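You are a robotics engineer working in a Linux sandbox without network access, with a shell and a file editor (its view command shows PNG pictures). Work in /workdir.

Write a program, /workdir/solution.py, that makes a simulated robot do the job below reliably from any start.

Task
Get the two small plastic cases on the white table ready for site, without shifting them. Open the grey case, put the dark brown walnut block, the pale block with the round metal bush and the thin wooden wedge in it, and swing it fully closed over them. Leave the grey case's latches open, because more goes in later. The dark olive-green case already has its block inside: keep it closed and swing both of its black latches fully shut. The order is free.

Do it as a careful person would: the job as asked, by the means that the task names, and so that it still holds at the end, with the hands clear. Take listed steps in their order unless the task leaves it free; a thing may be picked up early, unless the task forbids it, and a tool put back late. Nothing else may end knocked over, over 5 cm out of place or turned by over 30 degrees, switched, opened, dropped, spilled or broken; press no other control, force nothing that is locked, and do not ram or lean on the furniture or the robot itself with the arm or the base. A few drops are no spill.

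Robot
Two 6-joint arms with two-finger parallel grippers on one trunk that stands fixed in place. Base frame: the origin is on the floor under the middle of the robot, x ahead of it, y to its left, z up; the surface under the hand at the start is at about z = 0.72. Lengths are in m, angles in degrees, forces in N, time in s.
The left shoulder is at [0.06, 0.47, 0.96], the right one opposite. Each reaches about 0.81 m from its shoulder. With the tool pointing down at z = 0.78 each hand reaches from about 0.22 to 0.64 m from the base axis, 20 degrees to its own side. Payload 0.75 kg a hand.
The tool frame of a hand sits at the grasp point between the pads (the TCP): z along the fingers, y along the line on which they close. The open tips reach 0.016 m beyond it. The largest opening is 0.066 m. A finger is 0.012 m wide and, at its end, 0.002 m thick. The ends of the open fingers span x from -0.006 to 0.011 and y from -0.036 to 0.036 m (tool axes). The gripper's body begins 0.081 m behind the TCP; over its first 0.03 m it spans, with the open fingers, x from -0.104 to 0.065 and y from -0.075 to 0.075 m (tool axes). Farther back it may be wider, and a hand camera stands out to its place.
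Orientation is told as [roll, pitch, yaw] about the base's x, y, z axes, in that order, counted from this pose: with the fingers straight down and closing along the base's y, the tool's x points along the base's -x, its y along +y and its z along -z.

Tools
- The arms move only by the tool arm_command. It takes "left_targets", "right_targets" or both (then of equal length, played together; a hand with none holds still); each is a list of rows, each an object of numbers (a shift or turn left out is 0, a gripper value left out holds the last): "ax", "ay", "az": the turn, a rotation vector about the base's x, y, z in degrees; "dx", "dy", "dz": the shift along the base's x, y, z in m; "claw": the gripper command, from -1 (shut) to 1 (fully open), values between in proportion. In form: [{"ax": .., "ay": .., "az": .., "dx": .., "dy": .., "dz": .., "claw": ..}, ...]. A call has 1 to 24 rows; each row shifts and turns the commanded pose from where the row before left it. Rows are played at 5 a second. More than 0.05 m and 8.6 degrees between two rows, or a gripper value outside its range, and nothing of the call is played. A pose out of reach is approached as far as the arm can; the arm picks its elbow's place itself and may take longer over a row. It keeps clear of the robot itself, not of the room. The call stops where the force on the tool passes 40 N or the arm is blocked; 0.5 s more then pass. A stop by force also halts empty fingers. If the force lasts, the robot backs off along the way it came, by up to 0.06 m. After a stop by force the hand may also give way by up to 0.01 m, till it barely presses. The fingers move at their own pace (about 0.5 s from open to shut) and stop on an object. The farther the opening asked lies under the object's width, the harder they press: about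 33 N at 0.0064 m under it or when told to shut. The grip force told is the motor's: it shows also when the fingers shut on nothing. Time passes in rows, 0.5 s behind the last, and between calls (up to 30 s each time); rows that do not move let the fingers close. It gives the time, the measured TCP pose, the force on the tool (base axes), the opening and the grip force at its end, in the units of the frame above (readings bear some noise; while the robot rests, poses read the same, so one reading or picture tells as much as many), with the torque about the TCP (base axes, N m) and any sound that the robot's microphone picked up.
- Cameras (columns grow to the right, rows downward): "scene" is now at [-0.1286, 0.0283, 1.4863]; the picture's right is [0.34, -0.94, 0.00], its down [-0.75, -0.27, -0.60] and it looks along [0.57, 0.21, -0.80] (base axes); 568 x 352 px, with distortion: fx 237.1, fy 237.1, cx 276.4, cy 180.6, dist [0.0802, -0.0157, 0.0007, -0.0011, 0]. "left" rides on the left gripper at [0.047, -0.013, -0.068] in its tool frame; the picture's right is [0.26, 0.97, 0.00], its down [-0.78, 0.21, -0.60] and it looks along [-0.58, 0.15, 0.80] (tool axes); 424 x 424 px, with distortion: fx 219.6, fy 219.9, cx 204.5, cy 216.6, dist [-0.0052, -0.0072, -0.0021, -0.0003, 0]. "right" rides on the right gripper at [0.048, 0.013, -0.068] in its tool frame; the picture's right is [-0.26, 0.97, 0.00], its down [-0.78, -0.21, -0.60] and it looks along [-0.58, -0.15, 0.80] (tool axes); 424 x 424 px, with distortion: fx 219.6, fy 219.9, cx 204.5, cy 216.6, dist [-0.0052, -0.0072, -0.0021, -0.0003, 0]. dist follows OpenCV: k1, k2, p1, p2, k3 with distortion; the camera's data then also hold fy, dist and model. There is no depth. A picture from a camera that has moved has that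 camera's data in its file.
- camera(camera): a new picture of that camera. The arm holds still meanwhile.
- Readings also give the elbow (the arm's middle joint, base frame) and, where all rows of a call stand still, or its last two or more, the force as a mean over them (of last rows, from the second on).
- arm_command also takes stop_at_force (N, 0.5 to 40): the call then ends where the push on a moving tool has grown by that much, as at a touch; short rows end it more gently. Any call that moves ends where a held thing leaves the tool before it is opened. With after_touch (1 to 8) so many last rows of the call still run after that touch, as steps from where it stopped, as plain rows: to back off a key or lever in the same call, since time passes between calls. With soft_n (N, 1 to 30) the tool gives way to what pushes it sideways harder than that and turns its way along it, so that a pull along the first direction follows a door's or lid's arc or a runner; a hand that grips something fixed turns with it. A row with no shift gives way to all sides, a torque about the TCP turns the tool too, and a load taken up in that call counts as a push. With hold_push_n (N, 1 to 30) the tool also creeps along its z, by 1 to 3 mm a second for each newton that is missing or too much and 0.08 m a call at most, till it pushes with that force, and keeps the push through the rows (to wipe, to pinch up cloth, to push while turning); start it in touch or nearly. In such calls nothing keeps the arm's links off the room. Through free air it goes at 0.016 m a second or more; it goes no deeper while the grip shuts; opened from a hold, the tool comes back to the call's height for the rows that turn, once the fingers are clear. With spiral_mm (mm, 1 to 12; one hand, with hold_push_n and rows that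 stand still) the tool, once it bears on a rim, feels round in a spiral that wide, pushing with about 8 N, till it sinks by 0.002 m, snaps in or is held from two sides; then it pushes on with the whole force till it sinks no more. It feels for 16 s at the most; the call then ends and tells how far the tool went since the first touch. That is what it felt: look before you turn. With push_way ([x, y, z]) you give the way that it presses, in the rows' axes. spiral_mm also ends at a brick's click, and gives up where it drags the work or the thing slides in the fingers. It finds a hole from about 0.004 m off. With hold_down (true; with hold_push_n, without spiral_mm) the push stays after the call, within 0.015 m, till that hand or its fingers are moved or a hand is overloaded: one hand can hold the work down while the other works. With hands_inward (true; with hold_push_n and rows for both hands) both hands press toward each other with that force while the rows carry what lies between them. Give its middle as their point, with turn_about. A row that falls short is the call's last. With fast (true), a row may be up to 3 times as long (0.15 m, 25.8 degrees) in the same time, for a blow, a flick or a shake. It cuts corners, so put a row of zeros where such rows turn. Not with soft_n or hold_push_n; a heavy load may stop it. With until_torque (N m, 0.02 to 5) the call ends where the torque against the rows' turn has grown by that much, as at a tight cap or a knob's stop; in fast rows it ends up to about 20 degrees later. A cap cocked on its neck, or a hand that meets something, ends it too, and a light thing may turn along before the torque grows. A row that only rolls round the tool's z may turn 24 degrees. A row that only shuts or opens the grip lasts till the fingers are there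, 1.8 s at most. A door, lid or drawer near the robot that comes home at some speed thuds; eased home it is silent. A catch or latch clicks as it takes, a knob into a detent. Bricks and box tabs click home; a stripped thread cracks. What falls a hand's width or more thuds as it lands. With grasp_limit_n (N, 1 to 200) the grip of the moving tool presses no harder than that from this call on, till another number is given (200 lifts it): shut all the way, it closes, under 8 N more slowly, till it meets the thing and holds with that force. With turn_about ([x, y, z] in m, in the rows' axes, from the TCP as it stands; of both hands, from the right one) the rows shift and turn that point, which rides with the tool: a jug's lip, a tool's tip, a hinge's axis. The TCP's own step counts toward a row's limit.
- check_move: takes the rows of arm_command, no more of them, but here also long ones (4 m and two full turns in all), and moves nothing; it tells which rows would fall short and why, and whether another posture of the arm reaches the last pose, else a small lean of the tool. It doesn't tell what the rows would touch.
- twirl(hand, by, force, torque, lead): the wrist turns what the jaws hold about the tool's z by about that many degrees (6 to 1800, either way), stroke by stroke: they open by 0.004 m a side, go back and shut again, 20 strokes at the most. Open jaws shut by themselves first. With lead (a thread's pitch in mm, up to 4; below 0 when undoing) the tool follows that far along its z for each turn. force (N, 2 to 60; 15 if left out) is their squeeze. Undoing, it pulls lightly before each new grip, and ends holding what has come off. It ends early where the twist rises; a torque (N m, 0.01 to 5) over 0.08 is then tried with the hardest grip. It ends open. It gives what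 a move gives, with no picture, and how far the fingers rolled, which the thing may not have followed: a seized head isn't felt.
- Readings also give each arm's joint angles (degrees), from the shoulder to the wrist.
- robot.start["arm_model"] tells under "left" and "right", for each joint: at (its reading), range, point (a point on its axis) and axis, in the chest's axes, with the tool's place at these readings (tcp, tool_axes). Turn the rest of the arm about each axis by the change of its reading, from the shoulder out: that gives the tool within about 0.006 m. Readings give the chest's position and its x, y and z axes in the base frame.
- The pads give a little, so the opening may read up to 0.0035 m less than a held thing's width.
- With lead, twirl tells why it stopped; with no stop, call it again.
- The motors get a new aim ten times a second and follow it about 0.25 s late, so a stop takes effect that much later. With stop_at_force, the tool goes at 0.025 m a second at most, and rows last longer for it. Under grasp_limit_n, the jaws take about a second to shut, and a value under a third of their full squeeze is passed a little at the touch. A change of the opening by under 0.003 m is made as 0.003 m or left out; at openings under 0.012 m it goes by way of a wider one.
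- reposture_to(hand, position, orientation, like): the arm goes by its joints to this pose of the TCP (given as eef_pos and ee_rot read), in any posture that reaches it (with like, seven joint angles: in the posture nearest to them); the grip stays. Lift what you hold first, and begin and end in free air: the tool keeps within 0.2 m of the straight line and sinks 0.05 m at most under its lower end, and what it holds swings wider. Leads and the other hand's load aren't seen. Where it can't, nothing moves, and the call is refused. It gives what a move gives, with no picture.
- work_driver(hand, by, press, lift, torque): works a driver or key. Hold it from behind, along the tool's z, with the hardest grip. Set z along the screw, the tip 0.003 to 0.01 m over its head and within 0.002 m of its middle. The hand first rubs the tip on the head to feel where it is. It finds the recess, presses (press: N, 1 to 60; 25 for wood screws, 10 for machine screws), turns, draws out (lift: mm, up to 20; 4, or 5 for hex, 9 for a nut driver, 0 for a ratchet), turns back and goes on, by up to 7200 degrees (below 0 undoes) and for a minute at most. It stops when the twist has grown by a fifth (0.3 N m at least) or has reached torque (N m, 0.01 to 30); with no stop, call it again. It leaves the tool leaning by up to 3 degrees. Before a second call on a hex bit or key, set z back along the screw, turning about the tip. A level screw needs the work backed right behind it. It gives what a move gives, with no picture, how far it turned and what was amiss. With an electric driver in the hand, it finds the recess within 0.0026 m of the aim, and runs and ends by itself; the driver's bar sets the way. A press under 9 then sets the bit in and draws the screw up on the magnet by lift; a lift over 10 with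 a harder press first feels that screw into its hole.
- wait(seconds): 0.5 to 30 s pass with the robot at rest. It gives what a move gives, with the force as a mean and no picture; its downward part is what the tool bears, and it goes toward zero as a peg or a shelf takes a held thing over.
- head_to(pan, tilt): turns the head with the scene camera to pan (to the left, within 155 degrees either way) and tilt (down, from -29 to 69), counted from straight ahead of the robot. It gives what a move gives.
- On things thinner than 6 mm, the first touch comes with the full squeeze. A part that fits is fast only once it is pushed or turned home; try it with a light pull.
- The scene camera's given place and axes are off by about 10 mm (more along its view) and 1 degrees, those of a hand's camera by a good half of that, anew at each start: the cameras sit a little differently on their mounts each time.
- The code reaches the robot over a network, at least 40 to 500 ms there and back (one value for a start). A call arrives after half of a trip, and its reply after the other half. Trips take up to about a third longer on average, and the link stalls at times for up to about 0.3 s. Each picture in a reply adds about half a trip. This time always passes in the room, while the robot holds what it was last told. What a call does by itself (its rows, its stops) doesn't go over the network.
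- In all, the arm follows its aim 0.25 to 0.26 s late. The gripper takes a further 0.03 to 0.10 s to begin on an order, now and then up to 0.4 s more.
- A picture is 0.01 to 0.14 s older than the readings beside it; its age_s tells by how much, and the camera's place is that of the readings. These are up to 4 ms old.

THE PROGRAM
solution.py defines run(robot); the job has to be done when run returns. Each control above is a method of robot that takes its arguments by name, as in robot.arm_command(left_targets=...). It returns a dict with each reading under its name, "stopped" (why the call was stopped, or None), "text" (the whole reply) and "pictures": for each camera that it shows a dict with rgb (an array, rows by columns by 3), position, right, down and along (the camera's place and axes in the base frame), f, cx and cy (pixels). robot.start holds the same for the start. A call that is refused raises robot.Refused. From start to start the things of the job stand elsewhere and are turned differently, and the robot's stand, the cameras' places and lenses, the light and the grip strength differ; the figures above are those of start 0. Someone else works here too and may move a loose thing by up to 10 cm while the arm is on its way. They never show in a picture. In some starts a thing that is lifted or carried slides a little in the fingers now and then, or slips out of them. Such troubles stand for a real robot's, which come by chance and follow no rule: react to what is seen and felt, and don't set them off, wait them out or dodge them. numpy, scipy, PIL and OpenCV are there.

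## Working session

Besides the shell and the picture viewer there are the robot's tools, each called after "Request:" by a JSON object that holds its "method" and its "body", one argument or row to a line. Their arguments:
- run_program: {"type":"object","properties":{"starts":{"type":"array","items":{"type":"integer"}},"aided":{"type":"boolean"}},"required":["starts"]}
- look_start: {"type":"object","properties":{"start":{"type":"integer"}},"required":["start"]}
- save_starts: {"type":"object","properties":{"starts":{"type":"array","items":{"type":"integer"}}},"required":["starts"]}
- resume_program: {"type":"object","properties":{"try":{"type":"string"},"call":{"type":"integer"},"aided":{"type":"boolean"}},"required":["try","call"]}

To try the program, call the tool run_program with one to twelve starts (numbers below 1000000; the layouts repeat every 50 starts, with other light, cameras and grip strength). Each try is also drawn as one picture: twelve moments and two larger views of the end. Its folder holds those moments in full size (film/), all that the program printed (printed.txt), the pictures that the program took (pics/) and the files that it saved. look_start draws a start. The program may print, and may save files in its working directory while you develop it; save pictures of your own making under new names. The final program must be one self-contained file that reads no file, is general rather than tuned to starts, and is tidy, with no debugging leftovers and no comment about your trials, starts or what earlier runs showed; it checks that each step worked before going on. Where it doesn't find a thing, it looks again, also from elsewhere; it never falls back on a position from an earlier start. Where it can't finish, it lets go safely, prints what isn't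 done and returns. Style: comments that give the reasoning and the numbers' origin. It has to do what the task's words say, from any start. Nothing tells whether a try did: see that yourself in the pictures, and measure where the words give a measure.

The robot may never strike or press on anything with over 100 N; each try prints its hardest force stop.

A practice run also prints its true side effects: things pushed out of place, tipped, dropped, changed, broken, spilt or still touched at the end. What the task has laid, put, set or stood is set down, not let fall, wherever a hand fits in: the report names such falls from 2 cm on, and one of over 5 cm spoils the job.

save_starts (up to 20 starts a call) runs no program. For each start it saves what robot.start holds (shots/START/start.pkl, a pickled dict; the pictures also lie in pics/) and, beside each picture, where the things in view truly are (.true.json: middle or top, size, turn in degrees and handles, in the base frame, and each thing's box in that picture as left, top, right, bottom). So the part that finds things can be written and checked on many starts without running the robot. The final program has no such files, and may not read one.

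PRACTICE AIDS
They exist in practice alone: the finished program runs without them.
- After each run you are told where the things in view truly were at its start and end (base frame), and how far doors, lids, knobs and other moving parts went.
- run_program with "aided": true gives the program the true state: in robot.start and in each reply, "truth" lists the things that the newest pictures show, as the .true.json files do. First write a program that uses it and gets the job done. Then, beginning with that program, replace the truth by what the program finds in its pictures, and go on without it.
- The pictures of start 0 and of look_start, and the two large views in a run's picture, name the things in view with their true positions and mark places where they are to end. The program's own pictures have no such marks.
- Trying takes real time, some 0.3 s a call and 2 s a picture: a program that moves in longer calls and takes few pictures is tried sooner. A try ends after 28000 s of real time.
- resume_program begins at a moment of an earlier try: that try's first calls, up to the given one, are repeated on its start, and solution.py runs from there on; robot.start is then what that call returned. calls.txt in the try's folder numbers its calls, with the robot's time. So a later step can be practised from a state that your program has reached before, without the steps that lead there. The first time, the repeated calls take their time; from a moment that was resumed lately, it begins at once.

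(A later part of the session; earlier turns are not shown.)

```bash
cd /workdir && ls && ls src dev runs | head -120 && wc -l src/*.py && cat src/10_arm.py
```

```text
dev
pics
runs
shots
solution.py
src
start0
dev:
base0.py
build.py
collect.py
dbg.py
e1.py
e2.py
e3.py
kin.py
lib.py
log3.pkl
log4.pkl
m1.png
m2.png
mont.py
mounts.pkl
mounts2.pkl
mounts3.pkl
ov.py
pm.py
sfm.py
sfm0.pkl
spy.py
summ.py
t1.py
t10.py
t11.py
t12.py
t13.py
t14.py
t15.py
t16.py
t17.py
t18.py
t19.py
t2.py
t20.py
t21.py
t22.py
t23.py
t24.py
t25.py
t26.py
t27.py
t28.py
t29.py
t3.py
t30.py
t4.py
t5.py
t6.py
t7.py
t8.py
t9.py

runs:
003_start0
004_start0
005_start0
005_start3
006_start0
006_start11
006_start2
006_start22
006_start3
006_start6
006_start7
006_start8
007_start0
008_start0
009_start0
010_start0
011_start0
012_start0
013_start0
014_start0
015_start0
015_start11
015_start7
016_start0
016_start7
017_start0
017_start3
017_start7
018_start0
018_start7
019_start0
019_start10
019_start7
020_start0

src:
10_arm.py
20_view.py
30_shapes.py
40_calib.py
50_find.py
60_plan.py
70_job.py
  269 src/10_arm.py
  118 src/20_view.py
  181 src/30_shapes.py
  168 src/40_calib.py
  181 src/50_find.py
  131 src/60_plan.py
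  229 src/70_job.py
 1277 total
import copy
import functools
import itertools

import cv2
import numpy as np
from scipy.ndimage import gaussian_filter1d
from scipy.spatial import ConvexHull
from scipy.spatial.transform import Rotation

UP = np.array([0.0, 0.0, 1.0])
TOOL_DOWN = np.diag([-1.0, 1.0, -1.0])      # the tool's axes at roll = pitch = yaw = 0
FULL_GAP = 0.066
TABLE = 0.72


class Trouble(Exception):
    """A step that did not work; the text says what was seen."""


def turn(vector):
    """Rotation matrix of a rotation vector in radians."""
    return cv2.Rodrigues(np.asarray(vector, float))[0]


def turn_between(a, b):
    """Rotation vector, in radians, that takes the axes a to the axes b."""
    return Rotation.from_matrix(b @ a.T).as_rotvec()


def about(axis, degrees):
    return turn(np.eye(3)["xyz".index(axis)] * np.radians(degrees))


def tool_axes(roll=0.0, pitch=0.0, yaw=0.0):
    return about("z", yaw) @ about("y", pitch) @ about("x", roll) @ TOOL_DOWN


def unit(v):
    return v / np.maximum(np.linalg.norm(v, axis=-1, keepdims=True), 1e-12)


def joined(a, b):
    """The pose b, given in the frame a."""
    return a[0] + a[1] @ b[0], a[1] @ b[1]


def inverted(pose):
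    return -pose[1].T @ pose[0], pose[1].T


def raised(pose, height):
    return pose[0] + height * UP, pose[1]


def backed(pose, length):
    """A tool pose drawn back along the fingers."""
    return pose[0] - length * pose[1][:, 2], pose[1]


def cross(a, b):
    """np.cross, without its overhead on small arrays."""
    return a[..., [1, 2, 0]] * b[..., [2, 0, 1]] - a[..., [2, 0, 1]] * b[..., [1, 2, 0]]


def steps(a, b, length, angle):
    """Poses from a (left out) to b, no more than that length and angle apart."""
    shift, spin = b[0] - a[0], turn_between(a[1], b[1])
    count = int(np.ceil(max(np.linalg.norm(shift) / length, np.linalg.norm(spin) / angle, 1e-3)))
    return [(a[0] + shift * k / count, turn(spin * k / count) @ a[1]) for k in range(1, count + 1)]


# ---------------------------------------------------------------- the arms

class Arm:
    """One arm, worked in true poses.

    The motors' readings differ from the true joint angles by fixed offsets, and the hand's
    camera sits off its nominal mount. Both are found by calibrate(); from then on every pose
    that goes in or out of this class is a true one.
    """

    JOINTS = [0, 1, 3, 4, 5, 6]             # the third entry of the readings is no joint

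    def __init__(self, robot, side):
        self.robot, self.side = robot, side
        start = robot.start
        model = start["arm_model"][side]
        chest, chest_axes = np.array(start["chest position"]), np.array(start["chest axes"])
        self.at = np.radians(model["at"])[self.JOINTS]
        self.limits = np.radians(model["range"])[self.JOINTS]
        self.points = chest + np.array(model["point"])[self.JOINTS] @ chest_axes
        self.axes = unit(np.array(model["axis"])[self.JOINTS] @ chest_axes)
        self.tcp = chest + np.array(model["tcp"]) @ chest_axes
        self.tool = Rotation.from_matrix((np.array(model["tool_axes"]) @ chest_axes).T).as_matrix()
        self.offsets = np.zeros(6)
        self.note(start)
        self.command = self.read
        self.sag = np.zeros(6)              # shift and turn by which the command must lead, besides the play
        self.lead, self.slack = np.zeros(6), np.zeros(6)    # each joint's last lead, and its play beyond the usual
        place, axes = camera_pose(start["pictures"][side])
        self.nominal_mount = (self.read[1].T @ (place - self.read[0]), self.read[1].T @ axes)
        self.mount = self.nominal_mount
        self.white = np.zeros(3)            # the table's colour in this hand's camera

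    def forward(self, q):
        """Tool place and axes, and each joint's point and axis, at the joint angles q."""
        axes, shift, points, ways = np.eye(3), np.zeros(3), [], []
        for point, axis, angle in zip(self.points, self.axes, q - self.at):
            points.append(axes @ point + shift)
            ways.append(axes @ axis)
            axes = axes @ turn(axis * angle)
            shift = points[-1] - axes @ point
        return axes @ self.tcp + shift, axes @ self.tool, np.array(points), np.array(ways)

    def inverse(self, place, axes, q):
        """Joint angles near q for a tool pose (damped Newton steps), and whether they reach it."""
        q = q.copy()
        for _ in range(40):
            p, r, points, ways = self.forward(q)
            error = np.r_[place - p, 0.2 * turn_between(r, axes)]
            if np.abs(error).max() < 1e-5:
                return q, True
            jacobian = np.r_[cross(ways, p - points).T, 0.2 * ways.T]
            step = np.linalg.solve(jacobian.T @ jacobian + 1e-6 * np.eye(6), jacobian.T @ error)
            q += step * min(1.0, 0.3 / np.abs(step).max())
        return q, False

    def note(self, reply):
        """Take the readings of a reply."""
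        self.reply = reply
        self.read = (np.array(reply[self.side + "_eef_pos"]), tool_axes(*reply[self.side + "_ee_rot"]))
        rounded = np.radians(reply[self.side + "_joint angles"])[self.JOINTS]
        self.q = self.polish(*self.read, rounded)
        self.gap = reply[self.side + "_finger_gap"]
        self.force = np.array(reply[self.side + "_wrist_force"])

    def polish(self, place, axes, q):
        """The angles are told to 0.1 degree only; the pose is finer, except near a singularity."""
        finer, reached = self.inverse(place, axes, q)
        return finer if reached and np.abs(finer - q).max() < 0.1 else q

    @property
    def pose(self):
        return self.forward(self.q + self.offsets)[:2]

    def solve(self, pose, near=None):
        """True joint angles for a pose, or None if it is out of reach or at a joint's end.

        Without near, the posture is the usual one, with the elbow up and the wrist not flipped.
        """
        if near is None:
            wrist = pose[0] - 0.2 * pose[1][:, 2] - self.points[0]
            heading = np.arctan2(wrist[1], wrist[0]) * self.axes[0, 2]
            near = np.r_[heading, np.radians([15, 85, 0, 70, 0])]
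            _, axes, _, ways = self.forward(near)
            near[5] = turn_between(axes, pose[1]) @ ways[5]
        q, reached = self.inverse(*pose, near)
        q[5] = (q[5] + np.pi) % (2 * np.pi) - np.pi
        room = np.minimum(q - self.offsets - self.limits[:, 0], self.limits[:, 1] - q + self.offsets)
        return q if reached and room.min() > 0.04 else None

    def play(self, q):
        """How far friction lets each joint trail its command, as measured on moves through free air.

        At the shoulder it grows with the load, that is, with how far out the hand is.
        """
        place, axes = self.forward(q)[:2]
        out = np.linalg.norm((place - 0.1 * axes[:, 2] - self.points[1])[:2])
        return np.maximum(np.radians([0.15, 0.38 + 1.5 * out, 0.38, 0.12, 0.2, 0.18]) + self.slack, 0.001)

    def send(self, rows, **options):
        reply = self.robot.arm_command(**{self.side + "_targets": rows}, **options)
        self.note(reply)
        return reply["stopped"]

    def move(self, *poses, pace=0.03, claw=None, **options):
        """Take the tool through these poses by at most pace (m) a row. Returns why it stopped, or None.

        The way starts at the measured pose, and each joint's command leads by its play. What a move
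        falls short is made good in the next.
        """
        path, last = [self.q + self.offsets], self.pose
        for pose in poses:
            for step in steps(last, pose, pace, min(0.11, 4 * pace)):
                path.append(self.solve(step, path[-1]))
                if path[-1] is None or np.abs(path[-1] - path[-2]).max() > 1:
                    raise Trouble(f"the {self.side} arm can't reach {pose[0].round(3)}")
            last = pose
        shift, spin = self.sag[:3], turn(self.sag[3:])
        lead = self.inverse(self.command[0] - shift, spin.T @ self.command[1], self.q)[0] - self.q
        commands = [self.command]
        for k, (a, b) in enumerate(zip(path, path[1:])):
            play = self.play(b)
            lead = np.clip(lead + play * (b - a) / 0.0005, -play, play)
            for q in ([a, b] if k == 0 else [b]):       # the first row only takes up the play
                place, axes = self.forward(q - self.offsets + lead)[:2]
                commands += steps(commands[-1], (place + shift, spin @ axes), 0.048, 0.145)     # a row's limits
        rows = []
        for a, b in zip(commands, commands[1:]):
            values = np.r_[b[0] - a[0], np.degrees(turn_between(a[1], b[1]))]
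            rows.append(dict(zip(("dx", "dy", "dz", "ax", "ay", "az"), values.tolist())))
            if claw is not None:
                rows[-1]["claw"] = 2 * claw / FULL_GAP - 1
        for first in range(0, len(rows), 24):
            stopped = self.send(rows[first:first + 24], **options)
            if stopped:
                self.command = self.read        # after a stop the robot goes on from where it stands
                return stopped
        self.command = commands[-1]
        if np.linalg.norm(last[0] - self.pose[0]) > 0.03 or np.linalg.norm(turn_between(self.pose[1], last[1])) > 0.12:
            return "it fell short"
        self.learn(path[-1] - path[0], path[-1] - self.q - self.offsets, lead)
        return None

    def learn(self, way, short, lead):
        """Learn from how far (joint angles) a move fell short.

        Where a joint has turned back on a short way, half of that is put down to its play: then the
        lead for the other direction stays as it was, and small corrections don't swing to and fro.
        """
        if np.abs(way[:3]).max() < 0.15:
            short = 0.8 * short
            half = np.where(lead * self.lead < 0, short / 2, 0)
            self.slack = np.clip(self.slack + half * np.sign(lead), -0.003, 0.006)
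            short -= half
        else:
            self.slack /= 2
        self.lead = lead
        now, wanted = self.forward(self.q), self.forward(self.q + short)
        self.sag += np.r_[wanted[0] - now[0], turn_between(now[1], wanted[1])]

    def go(self, *poses, **options):
        """A move that nothing is meant to stop."""
        stopped = self.move(*poses, **options)
        if stopped:
            raise Trouble(f"the {self.side} arm was stopped: {stopped}")

    def reach(self, pose, within=0.001, **options):
        """Move through free air until the tool is that near the pose."""
        for _ in range(5):
            self.go(pose, **options)
            if np.abs(self.pose[0] - pose[0]).max() < within:
                return

    def way(self, *poses):
        """Close-set poses and joint angles on straight lines through far ones, or None if out of reach.

        The tool turns as it would if the joints went evenly, so it goes round the way that they allow.
        """
        way = [(self.pose, self.q + self.offsets)]
        for pose in poses:
            (first, start), goal = way[-1], self.solve(pose)
            if goal is None:
                return None
            count = int(max(np.linalg.norm(pose[0] - first[0]) / 0.029, np.abs(goal - start).max() / 0.08)) + 1
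            for t in np.arange(1, count + 1) / count:
                step = first[0] + (pose[0] - first[0]) * t, self.forward(start + (goal - start) * t)[1]
                q = self.solve(step, way[-1][1])
                if q is None or np.abs(q - way[-1][1]).max() > 0.6:
                    return None
                way.append((step, q))
        return way[1:]

    def grip(self, gap, **options):
        self.send([{"claw": 2 * gap / FULL_GAP - 1}] * 3, **options)

    def look(self):
        return View(self, self.robot.camera(camera=self.side)["pictures"][self.side])
```

```bash
cd /workdir && cat src/20_view.py src/30_shapes.py
```

```text
# ---------------------------------------------------------------- pictures

# Corners of a hull round one shut finger (tool frame), as measured in the hand's own pictures.
FINGER_HULL = np.array([[0.010, 0, 0.017], [-0.003, -0.001, 0.016], [0.023, 0.025, -0.045], [0.023, 0.045, -0.045],
                        [0.028, -0.001, -0.052], [-0.020, -0.001, -0.06], [-0.025, 0.04, -0.065], [-0.01, -0.001, -0.08]])


def camera_pose(picture):
    """Place of a picture's camera and its axes (columns: right, down, along), as told."""
    axes = np.array([picture["right"], picture["down"], picture["along"]]).T
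    return np.array(picture["position"], float), Rotation.from_matrix(axes).as_matrix()


class View:
    """A picture of a hand's camera together with the pose that it was taken from."""

    def __init__(self, arm, picture):
        self.arm, self.gap = arm, arm.gap
        self.rgb = np.ascontiguousarray(picture["rgb"], np.uint8)
        self.height, self.width = self.rgb.shape[:2]
        self.focal = np.array([picture["f"], picture.get("fy", picture["f"])])
        self.centre = np.array([picture["cx"], picture["cy"]])
        self.dist = np.array(picture.get("dist", np.zeros(5)), float)
        # The told camera pose is fresher than the last move's readings, so take the joints from it.
        place, axes = camera_pose(picture)
        tool = axes @ arm.nominal_mount[1].T
        self.q = arm.polish(place - tool @ arm.nominal_mount[0], tool, arm.q)
        self.locate()
        self.tints = {}
        # The square root evens out the contrast between black plastic and the white table.
        self.image = cv2.GaussianBlur(np.sqrt(self.rgb.astype(np.float32) / 255), (0, 0), 0.7)

    def locate(self):
        """Work out the camera's true pose from the arm's present calibration."""
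        self.tcp, self.tool, self.joint_points, self.joint_axes = self.arm.forward(self.q + self.arm.offsets)
        self.place = self.tcp + self.tool @ self.arm.mount[0]
        self.axes = self.tool @ self.arm.mount[1]
        self._clear = None

    @property
    def clear(self):
        """Mask of the pixels that the hand's own fingers leave free."""
        if self._clear is None:
            mask = np.pad(np.ones((self.height - 6, self.width - 6), np.uint8), 3)
            for side in (1, -1):
                finger = (FINGER_HULL + [0, self.gap / 2, 0]) * [1, side, 1]
                outline = self.project(self.tcp + finger @ self.tool.T).round().astype(np.int32)
                cv2.fillConvexPoly(mask, cv2.convexHull(outline), 0)
            self._clear = mask
        return self._clear

    @property
    def logs(self):
        return np.log(cv2.GaussianBlur(self.rgb.astype(np.float32), (0, 0), 1) + 4)

    def tint(self, colour):
        """How well (0 to 1) each pixel has that colour.

        Against the table's white, log(R/G) and log(G/B) measure 0.25 and 0.17 on walnut, 0.22 and
        0.3 to 0.8 on pale wood and brass, and stay under 0.12 and 0.25 on the cases and the rag.
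        """
        if colour not in self.tints:
            logs = self.logs - self.arm.white
            red, yellow = logs[..., 0] - logs[..., 1], logs[..., 1] - logs[..., 2]
            if colour == "dark":
                margin = np.minimum(red - 0.13, red - yellow + 0.01)
            elif colour == "pale":      # red no longer counts where it is clipped
                margin = np.minimum(np.where(self.rgb[..., 0] > 245, 1, red - 0.12), yellow - np.maximum(red, 0.22))
            else:                       # black
                margin = 0.1 * (-0.9 - logs[..., 1])
            self.tints[colour] = np.clip(0.5 + margin / 0.06, 0, 1).astype(np.float32)
        return self.tints[colour]

    def pixels(self, local):
        """Pixels of points in the camera's frame; far outside the picture for points behind it."""
        z = np.maximum(local[..., 2], 1e-4)
        x, y = np.clip(local[..., 0] / z, -1.8, 1.8), np.clip(local[..., 1] / z, -1.8, 1.8)
        k1, k2, p1, p2, k3 = self.dist
        rr = x * x + y * y
        radial = 1 + rr * (k1 + rr * (k2 + rr * k3))
        bent = np.stack([x * radial + 2 * p1 * x * y + p2 * (rr + 2 * x * x),
                         y * radial + 2 * p2 * x * y + p1 * (rr + 2 * y * y)], -1)
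        return bent * self.focal + self.centre

    def project(self, points):
        return self.pixels((points - self.place) @ self.axes)

    def local_rays(self, pixels):
        """Directions (z = 1) of pixels in the camera's frame."""
        matrix = np.array([[self.focal[0], 0, self.centre[0]], [0, self.focal[1], self.centre[1]], [0, 0, 1]])
        flat = cv2.undistortPoints(np.asarray(pixels, float).reshape(-1, 1, 2), matrix, self.dist)
        return np.c_[flat.reshape(-1, 2), np.ones(len(flat))]

    def on_level(self, pixels, z):
        """Where the pixels' rays meet the height z."""
        rays = self.local_rays(pixels) @ self.axes.T
        return self.place + rays * ((z - self.place[2]) / np.minimum(rays[:, 2], -1e-3))[:, None]

    def sees(self, points):
        """Whether points lie within the picture and clear of the hand's own fingers."""
        return sample(self.clear, self.project(points)) > 0


def sample(image, pixels):
    """Bilinear values of an image at an array of pixels of any shape."""
    flat = np.asarray(pixels, np.float32).reshape(-1, 2)
    count = len(flat)
    flat = np.pad(flat, ((0, 512 - count % 512), (0, 0))).reshape(-1, 512, 2)   # remap wants a 2D map
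    values = cv2.remap(image, flat, None, cv2.INTER_LINEAR, borderMode=cv2.BORDER_REPLICATE)
    return values.reshape(-1, *image.shape[2:])[:count].reshape(*pixels.shape[:-1], *image.shape[2:])


def table_white(views):
    """The logarithm of the table's colour in one camera: the brightest fifth of its pictures."""
    logs = [view.logs.reshape(-1, 3) for view in views]
    return np.median([np.median(v[v.sum(1) > np.percentile(v.sum(1), 80)], 0) for v in logs], 0)


# ---------------------------------------------------------------- shapes

class Solid:
    """A convex body: its corners, its faces' planes, and points along its edges."""

    def __init__(self, corners, spacing=0.005):
        self.corners = np.array(corners, float)
        self.bounds = np.array([self.corners.min(0), self.corners.max(0)])
        hull = ConvexHull(self.corners)
        self.planes = np.unique(hull.equations.round(6), axis=0)
        edges = []
        for face, neighbours in enumerate(hull.neighbors):
            for other in neighbours[neighbours > face]:
                normals = hull.equations[[face, other], :3]
                if normals[0] @ normals[1] < 0.999:
                    a, b = self.corners[np.intersect1d(hull.simplices[face], hull.simplices[other])]
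                    count = int(np.ceil(np.linalg.norm(b - a) / spacing))
                    edges += [(a + (b - a) * (k + 0.5) / count, unit(b - a), *normals) for k in range(count)]
        self.points = np.array(edges)[:, 0]
        self.ways = np.array(edges)[:, 1:]      # for each point: along its edge, and its two faces' normals

    def moved(self, place, axes=np.eye(3)):
        other = copy.copy(self)
        other.corners, other.points = place + self.corners @ axes.T, place + self.points @ axes.T
        other.bounds = np.array([other.corners.min(0), other.corners.max(0)])
        other.ways = self.ways @ axes.T
        normals = self.planes[:, :3] @ axes.T
        other.planes = np.c_[normals, self.planes[:, 3] - normals @ place]
        return other

    def distance(self, points):
        """How far points lie outside (a little too small near edges; below zero inside)."""
        return (points @ self.planes[:, :3].T + self.planes[:, 3]).max(-1)

    def hides(self, points, eye):
        """Whether the straight way from each point to the eye runs through this body."""
        outside = points @ self.planes[:, :3].T + self.planes[:, 3] + 0.0005
        change = (eye - points) @ self.planes[:, :3].T
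        crossing = -outside / np.where(np.abs(change) < 1e-9, 1e-9, change)
        enters = np.where(change < 0, crossing, 0).max(-1).clip(0)
        leaves = np.where(change >= 0, crossing, 1).min(-1).clip(None, 1)
        return enters < leaves


def box(x, y, z, spacing=0.005):
    """A box from its three ranges in mm."""
    return Solid(np.array(list(itertools.product(x, y, z))) / 1000, spacing)


def moved(solids, place, axes=np.eye(3)):
    return [solid.moved(place, axes) for solid in solids]


def clearance(these, those):
    """The smallest distance between two groups of solids, counted up to 0.03 m."""
    least, bounds = 0.03, np.reshape([b.bounds for b in those], (-1, 2, 3))
    for a in these:
        for b, apart in zip(those, np.maximum(bounds[:, 0] - a.bounds[1], a.bounds[0] - bounds[:, 1]).max(1)):
            if apart < least:
                least = min(least, max(apart, min(a.distance(b.points).min(), b.distance(a.points).min())))
    return least


def ring(x, y, radius, z):
    """Corners of a level rectangle with rounded corners; all in mm, the result in m."""
    return [np.array([x[i] + sx * radius * (np.cos(a) - 1), y[j] + sy * radius * (np.sin(a) - 1), z]) / 1000
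            for i, sx in enumerate((-1, 1)) for j, sy in enumerate((-1, 1)) for a in np.radians([0, 30, 60, 90])]


@functools.lru_cache(maxsize=None)
def hand(gap):
    """The hand in its tool frame: the task's figures, and the fingers' taper as seen from the other hand."""
    half = 500 * gap
    finger = np.array([[x, half + y, z] for xs, thick, z in (((-2, 9), 2, 16), ((-26, 27), 25, -45), ((-26, 27), 26, -81))
                       for x in xs for y in (0, thick)]) / 1000
    return [Solid(finger), Solid(finger * [1, -1, 1]), box((-28, 28), (-76, 76), (-105, -80), 0.01),
            box((25, 66), (-30, 30), (-100, -66), 0.01), box((-122, -28), (-45, 45), (-146, -92), 0.01),
            box((-40, 40), (-40, 40), (-235, -105), 0.01)]


FINGERTIP = np.array([0.0035, 0, 0.016])                    # midway between the tips
FOREARM = box((-40, 280), (-40, 40), (-40, 40), 0.02)       # from the wrist towards the elbow
TABLE_TOP = box((150, 1200), (-800, 1000), (1000 * TABLE - 30, 1000 * TABLE), 1)

# The two cases are one make, with bodies of different depth. They were measured in close pictures.
# Their frame lies in the middle of the hinge: x from the latches to the hinge, z up.
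LID = [Solid(ring((-282.5, -4.5), (-104, 104), 18, 0) + ring((-281.5, -5.5), (-103, 103), 18, 22)
             + ring((-270.5, -16.5), (-92.5, 92.5), 10, 29), 0.008),
       box((-293.5, -281.5), (-35, 35), (7, 12.5))]                                         # its lip
LATCH = [box((-1, 3), (-20.5, 20.5), (-2, 54)), box((-9.5, -1), (-15.5, 15.5), (49, 54))]   # upright, about its pivot
LATCH_PIVOTS = np.array([[-0.2915, 0.0705, -0.038], [-0.2915, -0.0705, -0.038]])
LATCH_OPEN = 70
FLOOR = -0.068                              # of the grey case
INSIDE = np.array([[-0.272, -0.015], [-0.094, 0.094]])


class Case:
    """A case where it stands, with the angles (degrees) of its lid and latches."""

    def __init__(self, name, depth):
        self.name, self.depth = name, depth / 1000
        self.state = np.zeros(4)                # the hinge's place, and the yaw in degrees
        self.lid, self.latches = 0.0, [LATCH_OPEN] * 2
        deep, handle = (-depth, -1), -depth / 2 - 8
        self.walls = [box((-286, -272), (-100, 100), deep, 0.008), box((-15, -3), (-100, 100), deep, 0.008),
                      box((-280, 0), (94, 108), deep, 0.008), box((-280, 0), (-108, -94), deep, 0.008)]
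        self.body = [box((-277, -10), (-102, 102), deep, 0.008), box((-262, -22), (-108, 108), (-9, -1), 0.008),
                     box((-288, -276), (-87, 87), (-9, -1))]
        self.front = [Solid([np.array([-318.5 + 8 * np.cos(a), y, handle + 8 * np.sin(a)]) / 1000
                             for a in np.arange(8) * np.pi / 4 for y in (-51, 51)])]
        for side in (1, -1):                    # the ribs on either side of a latch
            self.front += [box((-291, -276), (41 * side, 48 * side), (8 - depth, -5)),
                           box((-291, -274), (92.5 * side, 101 * side), (8 - depth, -4))]

    @property
    def frame(self):
        return self.state[:3], about("z", self.state[3])

    def at(self, point):
        place, axes = self.frame
        return place + axes @ point

    def local(self, points):
        place, axes = self.frame
        return (points - place) @ axes

    def lid_solids(self):
        place, axes = self.frame
        return moved(LID, place, axes @ about("y", self.lid))

    def latch_solids(self, which):
        return moved(LATCH, self.at(LATCH_PIVOTS[which]), self.frame[1] @ about("y", -self.latches[which]))

    def solids(self):
        body = self.walls if self.lid > 30 else self.body
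        return self.lid_solids() + self.latch_solids(0) + self.latch_solids(1) + moved(body + self.front, *self.frame)

    def put(self, state=None, lid=None, latches=None):
        """A copy of the case, changed."""
        other = copy.copy(self)
        other.state = self.state if state is None else np.array(state, float)
        other.lid = self.lid if lid is None else lid
        other.latches = self.latches if latches is None else latches
        return other


def disc(radius, z):
    return Solid([np.array([radius * np.cos(a), radius * np.sin(a), h]) / 1000
                  for a in np.arange(12) * np.pi / 6 for h in z])


class Piece:
    """One of the things that go into the case. Its frame lies in its middle: x along it, z up."""

    def __init__(self, name, colour, size, home, shape=None, middle=0.0):
        self.name, self.colour, self.size = name, colour, np.array(size) / 1000
        self.home, self.middle = np.array(home) / 1000, middle      # its place in the case; where along it to grip
        self.shape = shape or [box(*[(-side / 2, side / 2) for side in size])]
        self.pose, self.banned = None, []                           # and tool places where a grasp has failed

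    def solids(self, pose=None):
        return moved(self.shape, *(pose or self.pose))

    def at_home(self, case):
        return self.solids(joined(case.frame, (np.r_[self.home, FLOOR + self.size[2] / 2], np.eye(3))))

    def twins(self, rest):
        """Turns that look alike from above when the piece rests that way, but are not."""
        if self.name == "wedge" or (self.name == "bushed block" and rest[2, 2] < 0.5):
            return [np.eye(3), rest.T @ about("z", 180) @ rest]
        return [np.eye(3)]


def pieces():
    wedge = Solid(np.array([[x, y, z] for x, top in ((-45, 9), (45, -6)) for y in (-15, 15) for z in (-9, top)]) / 1000)
    bushed = [box((-40, 40), (-30, 30), (-20, 20)), disc(14, (41, 44)), disc(10, (20, 41))]
    return [Piece("wedge", "pale", (90, 30, 18), (-147, -39), [wedge], -0.015),
            Piece("bushed block", "pale", (80, 60, 40), (-219, 21), bushed),
            Piece("walnut block", "dark", (130, 60, 40), (-99, 21))]
```

```bash
cd /workdir && cat src/40_calib.py src/50_find.py
```

```text
# ---------------------------------------------------------------- calibration

# An open finger's outline as its camera sees it (tool frame): outer ridge, tip edge, inner edge.
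FINGER_OUTLINE = np.array([[0.0142, 0.0447, -0.012], [0.0084, 0.0334, 0.0152],
                           [-0.0007, 0.0326, 0.0135], [-0.012, 0.0355, -0.02]])


def fit_mount(arm, views):
    """Find where the camera sits from the outline of the open fingers; returns the fit's weights.

    The fingers are the one thing that stays dark in the same pixels of all views.
    """
    light = np.percentile([view.rgb.mean(2) for view in views], 80, axis=0).astype(np.float32)
    light = cv2.resize(light, None, fx=3, fy=3, interpolation=cv2.INTER_CUBIC)
    dark = cv2.morphologyEx((light < 70).astype(np.uint8), cv2.MORPH_OPEN, np.ones((9, 9)))
    _, labels = cv2.connectedComponents(1 - dark)
    room = (labels == np.argmax(np.bincount(labels[labels > 0]))).astype(np.uint8)     # fills the fingers' windows
    distance = cv2.distanceTransform(room, cv2.DIST_L2, 5) - cv2.distanceTransform(1 - room, cv2.DIST_L2, 5)
    distance = cv2.GaussianBlur(distance, (0, 0), 1.5) / 3
    ridge, near, far, inner = FINGER_OUTLINE
    points = np.r_[np.linspace(ridge, near, 12)[:-1], np.linspace(near, far, 6)[1:-1], np.linspace(far, inner, 12)[1:]]
    points = np.r_[points, points * [1, -1, 1]]

    def mount(change):
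        return arm.nominal_mount[0] + change[:3], turn(change[3:]) @ arm.nominal_mount[1]

    def misses(change):
        place, axes = mount(change)
        return sample(distance, views[0].pixels((points - place) @ axes) * 3 + 1)

    # The task puts a hand camera's error at a good half of 10 mm and 1 degree.
    loose, change = np.diag([0.006 ** -2] * 3 + [0.01 ** -2] * 3), np.zeros(6)
    for tolerance in (20, 20, 10, 10, 5, 5, 2, 2, 1, 1, 1, 1):
        miss = misses(change)
        slopes = np.array([misses(change + step) - misses(change - step) for step in 3e-4 * np.eye(6)]).T / 6e-4
        weight = 1 / (1 + (miss / tolerance) ** 2) / 0.75 ** 2
        normal = slopes.T @ (weight[:, None] * slopes) + loose
        change -= np.linalg.solve(normal, slopes.T @ (weight * miss) + loose @ change)
    if np.median(np.abs(misses(change))) > 0.6:
        arm.mount = arm.nominal_mount
        return loose
    arm.mount = mount(change)
    return np.linalg.inv(np.linalg.inv(normal) + np.diag([0.0002 ** 2] * 3 + [0.003 ** 2] * 3))


def feature_tracks(views):
    """Spots that show in three or more views, each as a list of (view's index, ray)."""
    sift = cv2.SIFT_create(contrastThreshold=0.008, enable_precise_upscale=True)
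    rays, looks = [], []
    for view in views:
        grey = (255 * np.sqrt(cv2.cvtColor(view.rgb, cv2.COLOR_RGB2GRAY) / 255)).astype(np.uint8)
        clear = cv2.erode(view.clear, np.ones((5, 5), np.uint8))
        spots, look = sift.detectAndCompute(grey, clear)
        if len(spots) < 2:
            rays.append(np.zeros((0, 3)))
            looks.append(None)
            continue
        rays.append(view.local_rays([s.pt for s in spots]))
        looks.append(np.sqrt(look / look.sum(1, keepdims=True)))
    parent = {}

    def root(key):
        while parent.setdefault(key, key) != key:
            key = parent[key]
        return key

    matcher = cv2.BFMatcher()
    for a, b in itertools.combinations([k for k, look in enumerate(looks) if look is not None], 2):
        pairs = np.array([(m.queryIdx, m.trainIdx) for m, n in matcher.knnMatch(looks[a], looks[b], k=2)
                          if m.distance < 0.78 * n.distance])
        if len(pairs) < 12:
            continue
        _, fits = cv2.findEssentialMat(rays[a][pairs[:, 0], :2], rays[b][pairs[:, 1], :2], np.eye(3),
                                       cv2.RANSAC, 0.999, 1.0 / views[a].focal[0])
        if fits is not None and fits.sum() >= 12:
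            for i, j in pairs[fits.ravel() > 0]:
                parent[root((a, i))] = root((b, j))
    groups = {}
    for key in list(parent):
        groups.setdefault(root(key), []).append(key)
    return [[(k, rays[k][i]) for k, i in group] for group in groups.values()
            if len(group) >= 3 and len({k for k, _ in group}) == len(group)]


def adjust_bundle(arms, views, mount_weights):
    """Fit each arm's joint offsets and camera mount so that the tracked spots' rays meet.

    The mounts start from what the fingers told, and mount_weights says how firmly. Each view also
    gets a little play of its own, for the readings' rounding. Returns the share of rays that fit
    within a pixel and, for each arm, how far (m) a fingertip may still be off.
    """
    tracks = feature_tracks(views)
    if len(tracks) < 30:
        return 0.0, [1.0] * len(arms)
    which = np.array([k for track in tracks for k, _ in track])
    spot = np.array([n for n, track in enumerate(tracks) for _ in track])
    seen = np.array([ray for track in tracks for _, ray in track])
    count, shared, focal = len(views), 12 * len(arms), views[0].focal[0]
    first_mounts = [arm.mount for arm in arms]
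    prior = np.zeros((shared + 6 * count,) * 2)
    for n, weight in enumerate(mount_weights):
        prior[12 * n:12 * n + 6, 12 * n:12 * n + 6] = np.diag(1 / np.radians([1.2, 1.2, 1.2, 3, 3, 3]) ** 2)
        prior[12 * n + 6:12 * n + 12, 12 * n + 6:12 * n + 12] = weight
    prior[shared:, shared:] = np.diag(np.tile([0.0003 ** -2] * 3 + [0.0007 ** -2] * 3, count))
    state = np.zeros(len(prior))

    def cameras():
        for n, arm in enumerate(arms):
            own = state[12 * n:12 * n + 12]
            arm.offsets = own[:6].copy()
            arm.mount = (first_mounts[n][0] + own[6:9], turn(own[9:]) @ first_mounts[n][1])
        effect = np.c_[np.zeros((6 * count, shared)), np.eye(6 * count)]
        for k, view in enumerate(views):
            view.locate()
            block = effect[6 * k:6 * k + 6, 12 * arms.index(view.arm):]
            block[:3, :6] = cross(view.joint_axes, view.place - view.joint_points).T
            block[3:, :6] = view.joint_axes.T
            block[:3, 6:9] = block[3:, 9:12] = view.tool
        play = state[shared:].reshape(-1, 6)
        return (np.array([v.place + p[:3] for v, p in zip(views, play)])[which],
                np.array([turn(p[3:]) @ v.axes for v, p in zip(views, play)])[which], effect)

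    def total(index, values, length):
        out = np.zeros((length,) + values.shape[1:])
        np.add.at(out, index, values)
        return out

    for tolerance in (20, 8, 3, 1, 0.6):        # pixels; it narrows as the fit closes in
        places, axes, _ = cameras()
        ways = unit(np.einsum("nij,nj->ni", axes, seen))
        across = np.eye(3) - ways[:, :, None] * ways[:, None, :]
        points = np.linalg.solve(total(spot, across, len(tracks)) + 1e-9 * np.eye(3),
                                 total(spot, across @ places[:, :, None], len(tracks)))[:, :, 0]
        for _ in range(5):
            places, axes, effect = cameras()
            reach = points[spot] - places
            local = np.einsum("ni,nij->nj", reach, axes)
            depth = np.maximum(local[:, 2], 0.05)
            miss = (local[:, :2] / depth[:, None] - seen[:, :2]) * focal
            size = np.linalg.norm(miss, axis=1)
            weight = (local[:, 2] > 0.05) / (1 + (size / tolerance) ** 2) / 0.4 ** 2
            lens = np.concatenate([np.broadcast_to(np.eye(2), (len(miss), 2, 2)),
                                   -local[:, :2, None] / depth[:, None, None]], 2) * (focal / depth)[:, None, None]
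            by_point = lens @ axes.transpose(0, 2, 1)
            by_camera = np.concatenate([-by_point, cross(by_point, reach[:, None, :])], 2)
            point_t, camera_t = (weight[:, None, None] * j.transpose(0, 2, 1) for j in (by_point, by_camera))
            # The spots are taken out of the normal equations (Schur complement).
            own = total(spot, point_t @ by_point, len(tracks))
            own = np.linalg.inv(own + np.eye(3) * (1 + 1e-6 * np.trace(own, axis1=1, axis2=2))[:, None, None])
            pull = total(spot, point_t @ miss[:, :, None], len(tracks))
            link = total(spot * count + which, camera_t @ by_point, len(tracks) * count).reshape(-1, 6 * count, 3)
            normal = -np.einsum("pij,pkj->ik", link @ own, link, optimize=True)
            for k, block in enumerate(total(which, camera_t @ by_camera, count)):
                normal[6 * k:6 * k + 6, 6 * k:6 * k + 6] += block
            slope = total(which, camera_t @ miss[:, :, None], count).ravel() - (link @ own @ pull).sum(0).ravel()
            normal = effect.T @ normal @ effect + prior
            step = -np.linalg.solve(normal, effect.T @ slope + prior @ state)
            state += step
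            points -= (own @ (pull + link.transpose(0, 2, 1) @ (effect @ step)[:, None]))[:, :, 0]
    cameras()
    spread, doubts = np.linalg.inv(normal), []
    for n, arm in enumerate(arms):
        view = next(v for v in views if v.arm is arm)
        lever = cross(view.joint_axes, view.tcp - view.joint_points).T
        doubts.append(float(np.sqrt(np.trace(lever @ spread[12 * n:12 * n + 6, 12 * n:12 * n + 6] @ lever.T))))
    return float(np.mean(size < 1)), doubts


# ---------------------------------------------------------------- fitting shapes to pictures

def visible_edges(view, solids, others):
    """Which of the solids' edge points show in a view, and which of these lie on an outline."""
    points, ways = np.vstack([s.points for s in solids]), np.vstack([s.ways for s in solids])
    facing = np.einsum("nkj,nj->nk", ways[:, 1:], view.place - points) > 0
    outline = facing[:, 0] != facing[:, 1]
    crease = facing.all(1) & ((ways[:, 1] * ways[:, 2]).sum(1) < 0.5)
    shown = (outline | crease) & view.sees(points)
    for solid in solids + others:
        shown[shown] = ~solid.hides(points[shown], view.place)
    return shown, outline


def all_points(solids):
    return np.vstack([solid.points for solid in solids])


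def edge_probes(view, solids, others):
    """For the edge points that show: their index, pixel, the way out across the edge, a weight, and whether on an outline."""
    shown, outline = visible_edges(view, solids, others)
    index = np.flatnonzero(shown)
    points, ways = all_points(solids)[index], np.vstack([s.ways for s in solids])[index]
    pixels = view.project(points)
    along = view.project(points + 0.005 * ways[:, 0]) - pixels
    across = unit(along)[:, ::-1] * [1, -1]
    outward = view.project(points + 0.001 * (ways[:, 1] + ways[:, 2])) - pixels
    across[(across * outward).sum(1) < 0] *= -1
    # An edge that is far off or seen end-on tells less, and a crease is fainter than an outline.
    weight = np.minimum(np.linalg.norm(along, axis=1) / 5, 1) * np.where(outline[index], 1, 0.5)
    return index, pixels, across, weight, outline[index]


def edge_profiles(view, probes, reach, colour):
    """How much like an edge the picture is at each half pixel on a line across each edge point (0 to 1)."""
    _, pixels, across, _, outline = probes
    line = pixels[:, None] + across[:, None] * np.arange(-reach - 1, reach + 1.1, 0.5)[:, None]
    along = 1.5 * across[:, None, ::-1] * [1, -1]
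    # Taking the mean along the edge first weakens grain, and edges that run another way.
    values = sum(sample(view.image, line + k * along) for k in (-1, 0, 1)) / 3
    step = np.linalg.norm(values[:, 4:] - values[:, :-4], axis=-1)
    peak = np.maximum(step - gaussian_filter1d(step, 5, axis=1, mode="nearest"), 0)
    profiles = peak / (peak + 0.04)
    if colour:                          # it has to lie inside the edge, and to end at an outline
        inner, outer = (sample(view.tint(colour), line[:, 2:-2] + k * across[:, None]) for k in (-2.5, 2.5))
        profiles *= inner * (1 - 0.6 * outer * outline[:, None])
    return profiles


def fit(views, shape, guess, spread, others=(), colour=None):
    """The state near the guess at which the edges of shape(state) lie best on the pictures' edges.

    spread tells for each number of the state how far off it may be. Returns the state and the
    mean edge strength along the shape there, which is low when the thing isn't there.
    """
    state, spread, chance = np.array(guess, float), np.array(spread, float), np.random.default_rng(0)
    for scale in (1, 0.3):
        solids = shape(state)
        nudged = [all_points(shape(state + step)) for step in np.diag(0.05 * spread)]
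        probes = [edge_probes(view, solids, list(others)) for view in views]
        weights = np.concatenate([probe[3] for probe in probes])
        if weights.sum() < 5:
            return state, 0.0
        # To first order a change of the state slides each point along its line across the edge.
        slopes = np.vstack([np.transpose([((view.project(p[index]) - pixels) * across).sum(1) / 0.05 for p in nudged])
                            for view, (index, pixels, across, *_) in zip(views, probes)])
        swing = np.linalg.norm(slopes, axis=1)
        reach = int(np.clip(2.5 * scale * np.percentile(swing, 80), 5, 50))
        profiles = np.vstack([edge_profiles(view, probe, reach, colour) for view, probe in zip(views, probes)])
        rows = np.arange(len(profiles))
        # Cross-entropy search: draw changes, keep the best, and narrow the draw and the blur together.
        change, cloud = np.zeros(len(state)), np.eye(len(state)) * scale ** 2
        for _ in range(7):
            blur = np.sqrt(np.median(((slopes @ cloud) * slopes).sum(1)))
            table = gaussian_filter1d(profiles, 0.5 + 0.4 * blur, axis=1, mode="constant")
            trials = chance.multivariate_normal(change, cloud, 400)
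            cells = np.rint(2 * (trials @ slopes.T + reach)).astype(int).clip(0, 4 * reach)
            doubt = (((state - guess) / spread + trials) ** 2).sum(1)
            best = trials[np.argsort(-(table[rows, cells] @ weights) * (1 - 0.01 * doubt))[:16]]
            change, cloud = best.mean(0), 0.15 * cloud + np.atleast_2d(np.cov(best.T))
        state = state + change * spread
    cells = np.rint(2 * (slopes @ change + reach)).astype(int).clip(2, 4 * reach - 2)
    strength = np.max([profiles[rows, cells + k] for k in range(-2, 3)], axis=0)
    return state, float(strength @ weights / (weights.sum() + 8))     # a few points alone prove little


def top_view(views, xs, ys, z, picture=lambda view: view.image):
    """The mean of the views, laid on a grid at the height z: what lies at that height is sharp in it."""
    grid = np.stack([*np.meshgrid(xs, ys, indexing="ij"), np.full((len(xs), len(ys)), z)], -1)
    total, weights = 0, 1e-3
    for view in views:
        steep = -unit(grid - view.place)[..., 2]
        weight = (view.sees(grid) * np.maximum(steep - 0.3, 0))[..., None]
        total = total + weight * sample(picture(view), view.project(grid)).reshape(*grid.shape[:2], -1)
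        weights = weights + weight
    return (total / weights).astype(np.float32), weights[..., 0]


def case_guesses(views, case, count=5):
    """Likely states of a shut case, from the outline of its lid anywhere within the arms' reach."""
    cell, z = 0.004, TABLE + case.depth
    xs, ys = np.arange(0.25, 0.95, cell), np.arange(-0.55, 0.65, cell)
    top, _ = top_view(views, xs, ys, z + 0.025)
    top = cv2.GaussianBlur(top, (0, 0), 1)
    slope = np.stack(np.gradient(top, axis=(0, 1)))
    sides = [((x, y), 0) for x in (-0.133, 0.133) for y in np.arange(-0.08, 0.081, 0.004)]
    sides += [((x, y), 1) for y in (-0.102, 0.102) for x in np.arange(-0.112, 0.113, 0.004)]
    yaws, scores = np.arange(-45, 46, 3), []
    for yaw in yaws:
        axes, score = about("z", yaw)[:2, :2], 0
        for way in (0, 1):
            step = np.linalg.norm(np.tensordot(axes[:, way], slope, 1), axis=-1).astype(np.float32)
            outline = np.zeros((91, 91), np.float32)
            for point in (p for p, w in sides if w == way):
                outline[tuple(np.rint(45 + axes @ point / cell).astype(int))] = 1
            score = score + cv2.filter2D(step / (step + 0.02), -1, outline, borderType=cv2.BORDER_CONSTANT)
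        scores.append(score)
    scores, guesses = np.array(scores), []
    for _ in range(count):
        k, i, j = np.unravel_index(scores.argmax(), scores.shape)
        guesses.append(np.r_[np.array([xs[i], ys[j], z]) + about("z", yaws[k]) @ [0.1435, 0, 0], yaws[k]])
        scores[:, max(i - 4, 0):i + 5, max(j - 4, 0):j + 5] = 0
    return guesses


def fit_piece(views, piece, pose, spread, others):
    """Fit a piece's pose; spread holds how far it may be off along x, y, z (m) and about them (degrees)."""
    def posed(state):
        return pose[0] + state[:3], turn(np.radians(state[3:])) @ pose[1]

    state, strength = fit(views, lambda state: piece.solids(posed(state)), np.zeros(6),
                          np.maximum(spread, 1e-6), others, piece.colour)
    return strength, posed(state)


def piece_guesses(views, piece, count=3):
    """Likely poses of a piece, on its foot or on its side, from the patches of its colour."""
    cell = 0.004
    xs, ys = np.arange(0.18, 0.78, cell), np.arange(-0.3, 0.7, cell)
    spots = np.stack(np.meshgrid(*[np.arange(-24, 25) * cell] * 2, indexing="ij"), -1)
    guesses = []
    for rest in (np.eye(3), about("x", 90)):
        half = np.abs(rest @ piece.size) / 2
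        z = TABLE + 0.003 + half[2]         # midway between the table and the case's floor
        top, _ = top_view(views, xs, ys, z, lambda view: view.tint(piece.colour))
        yaws, scores = np.arange(0, 180, 10), []
        for yaw in yaws:
            outside = (np.abs(spots @ about("z", yaw)[:2, :2]) - half[:2]).max(-1)
            inner, border = outside < 0, (outside > 0.004) & (outside < 0.024)
            scores.append(cv2.filter2D(top, -1, (inner / inner.sum() - border / border.sum()).astype(np.float32)))
        scores = np.array(scores)
        for _ in range(count):
            k, i, j = np.unravel_index(scores.argmax(), scores.shape)
            if scores[k, i, j] > 0.2:
                guesses += [(np.array([xs[i], ys[j], z]), about("z", yaws[k]) @ rest @ twin) for twin in piece.twins(rest)]
            scores[:, max(i - 8, 0):i + 9, max(j - 8, 0):j + 9] = 0
    return guesses


def find_piece(views, piece, others):
    """The best fitting pose of a piece anywhere on the table or in the case, with its edge strength."""
    fits = [fit_piece(views, piece, guess, [0.008, 0.008, 0.003, 0, 0, 8], others) for guess in piece_guesses(views, piece)]
    return max(fits, key=lambda found: found[0], default=(0.0, None))


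def tall_things(views, cases):
    """Solids over the wide black patches on the table, such as the tool tote, up to 0.34 m high."""
    cell = 0.005
    xs, ys = np.arange(0.24, 0.8, cell), np.arange(-0.5, 0.85, cell)
    black = top_view(views, xs, ys, TABLE, lambda view: view.tint("black"))[0][..., 0] > 0.9
    grid = np.stack([*np.meshgrid(xs, ys, indexing="ij"), np.full(black.shape, TABLE + 0.04)], -1)
    for case in cases:
        black &= case.body[0].moved(*case.frame).distance(grid) > 0.06
    count, labels = cv2.connectedComponents(cv2.morphologyEx(black.astype(np.uint8), cv2.MORPH_OPEN, np.ones((11, 11))))
    solids = []
    for label in range(1, count):
        outline = cv2.approxPolyDP(cv2.convexHull(np.argwhere(labels == label).astype(np.int32)), 1, True)[:, 0]
        solids.append(Solid([[xs[i], ys[j], z] for i, j in outline for z in (TABLE, TABLE + 0.34)], 0.01))
    return solids
```

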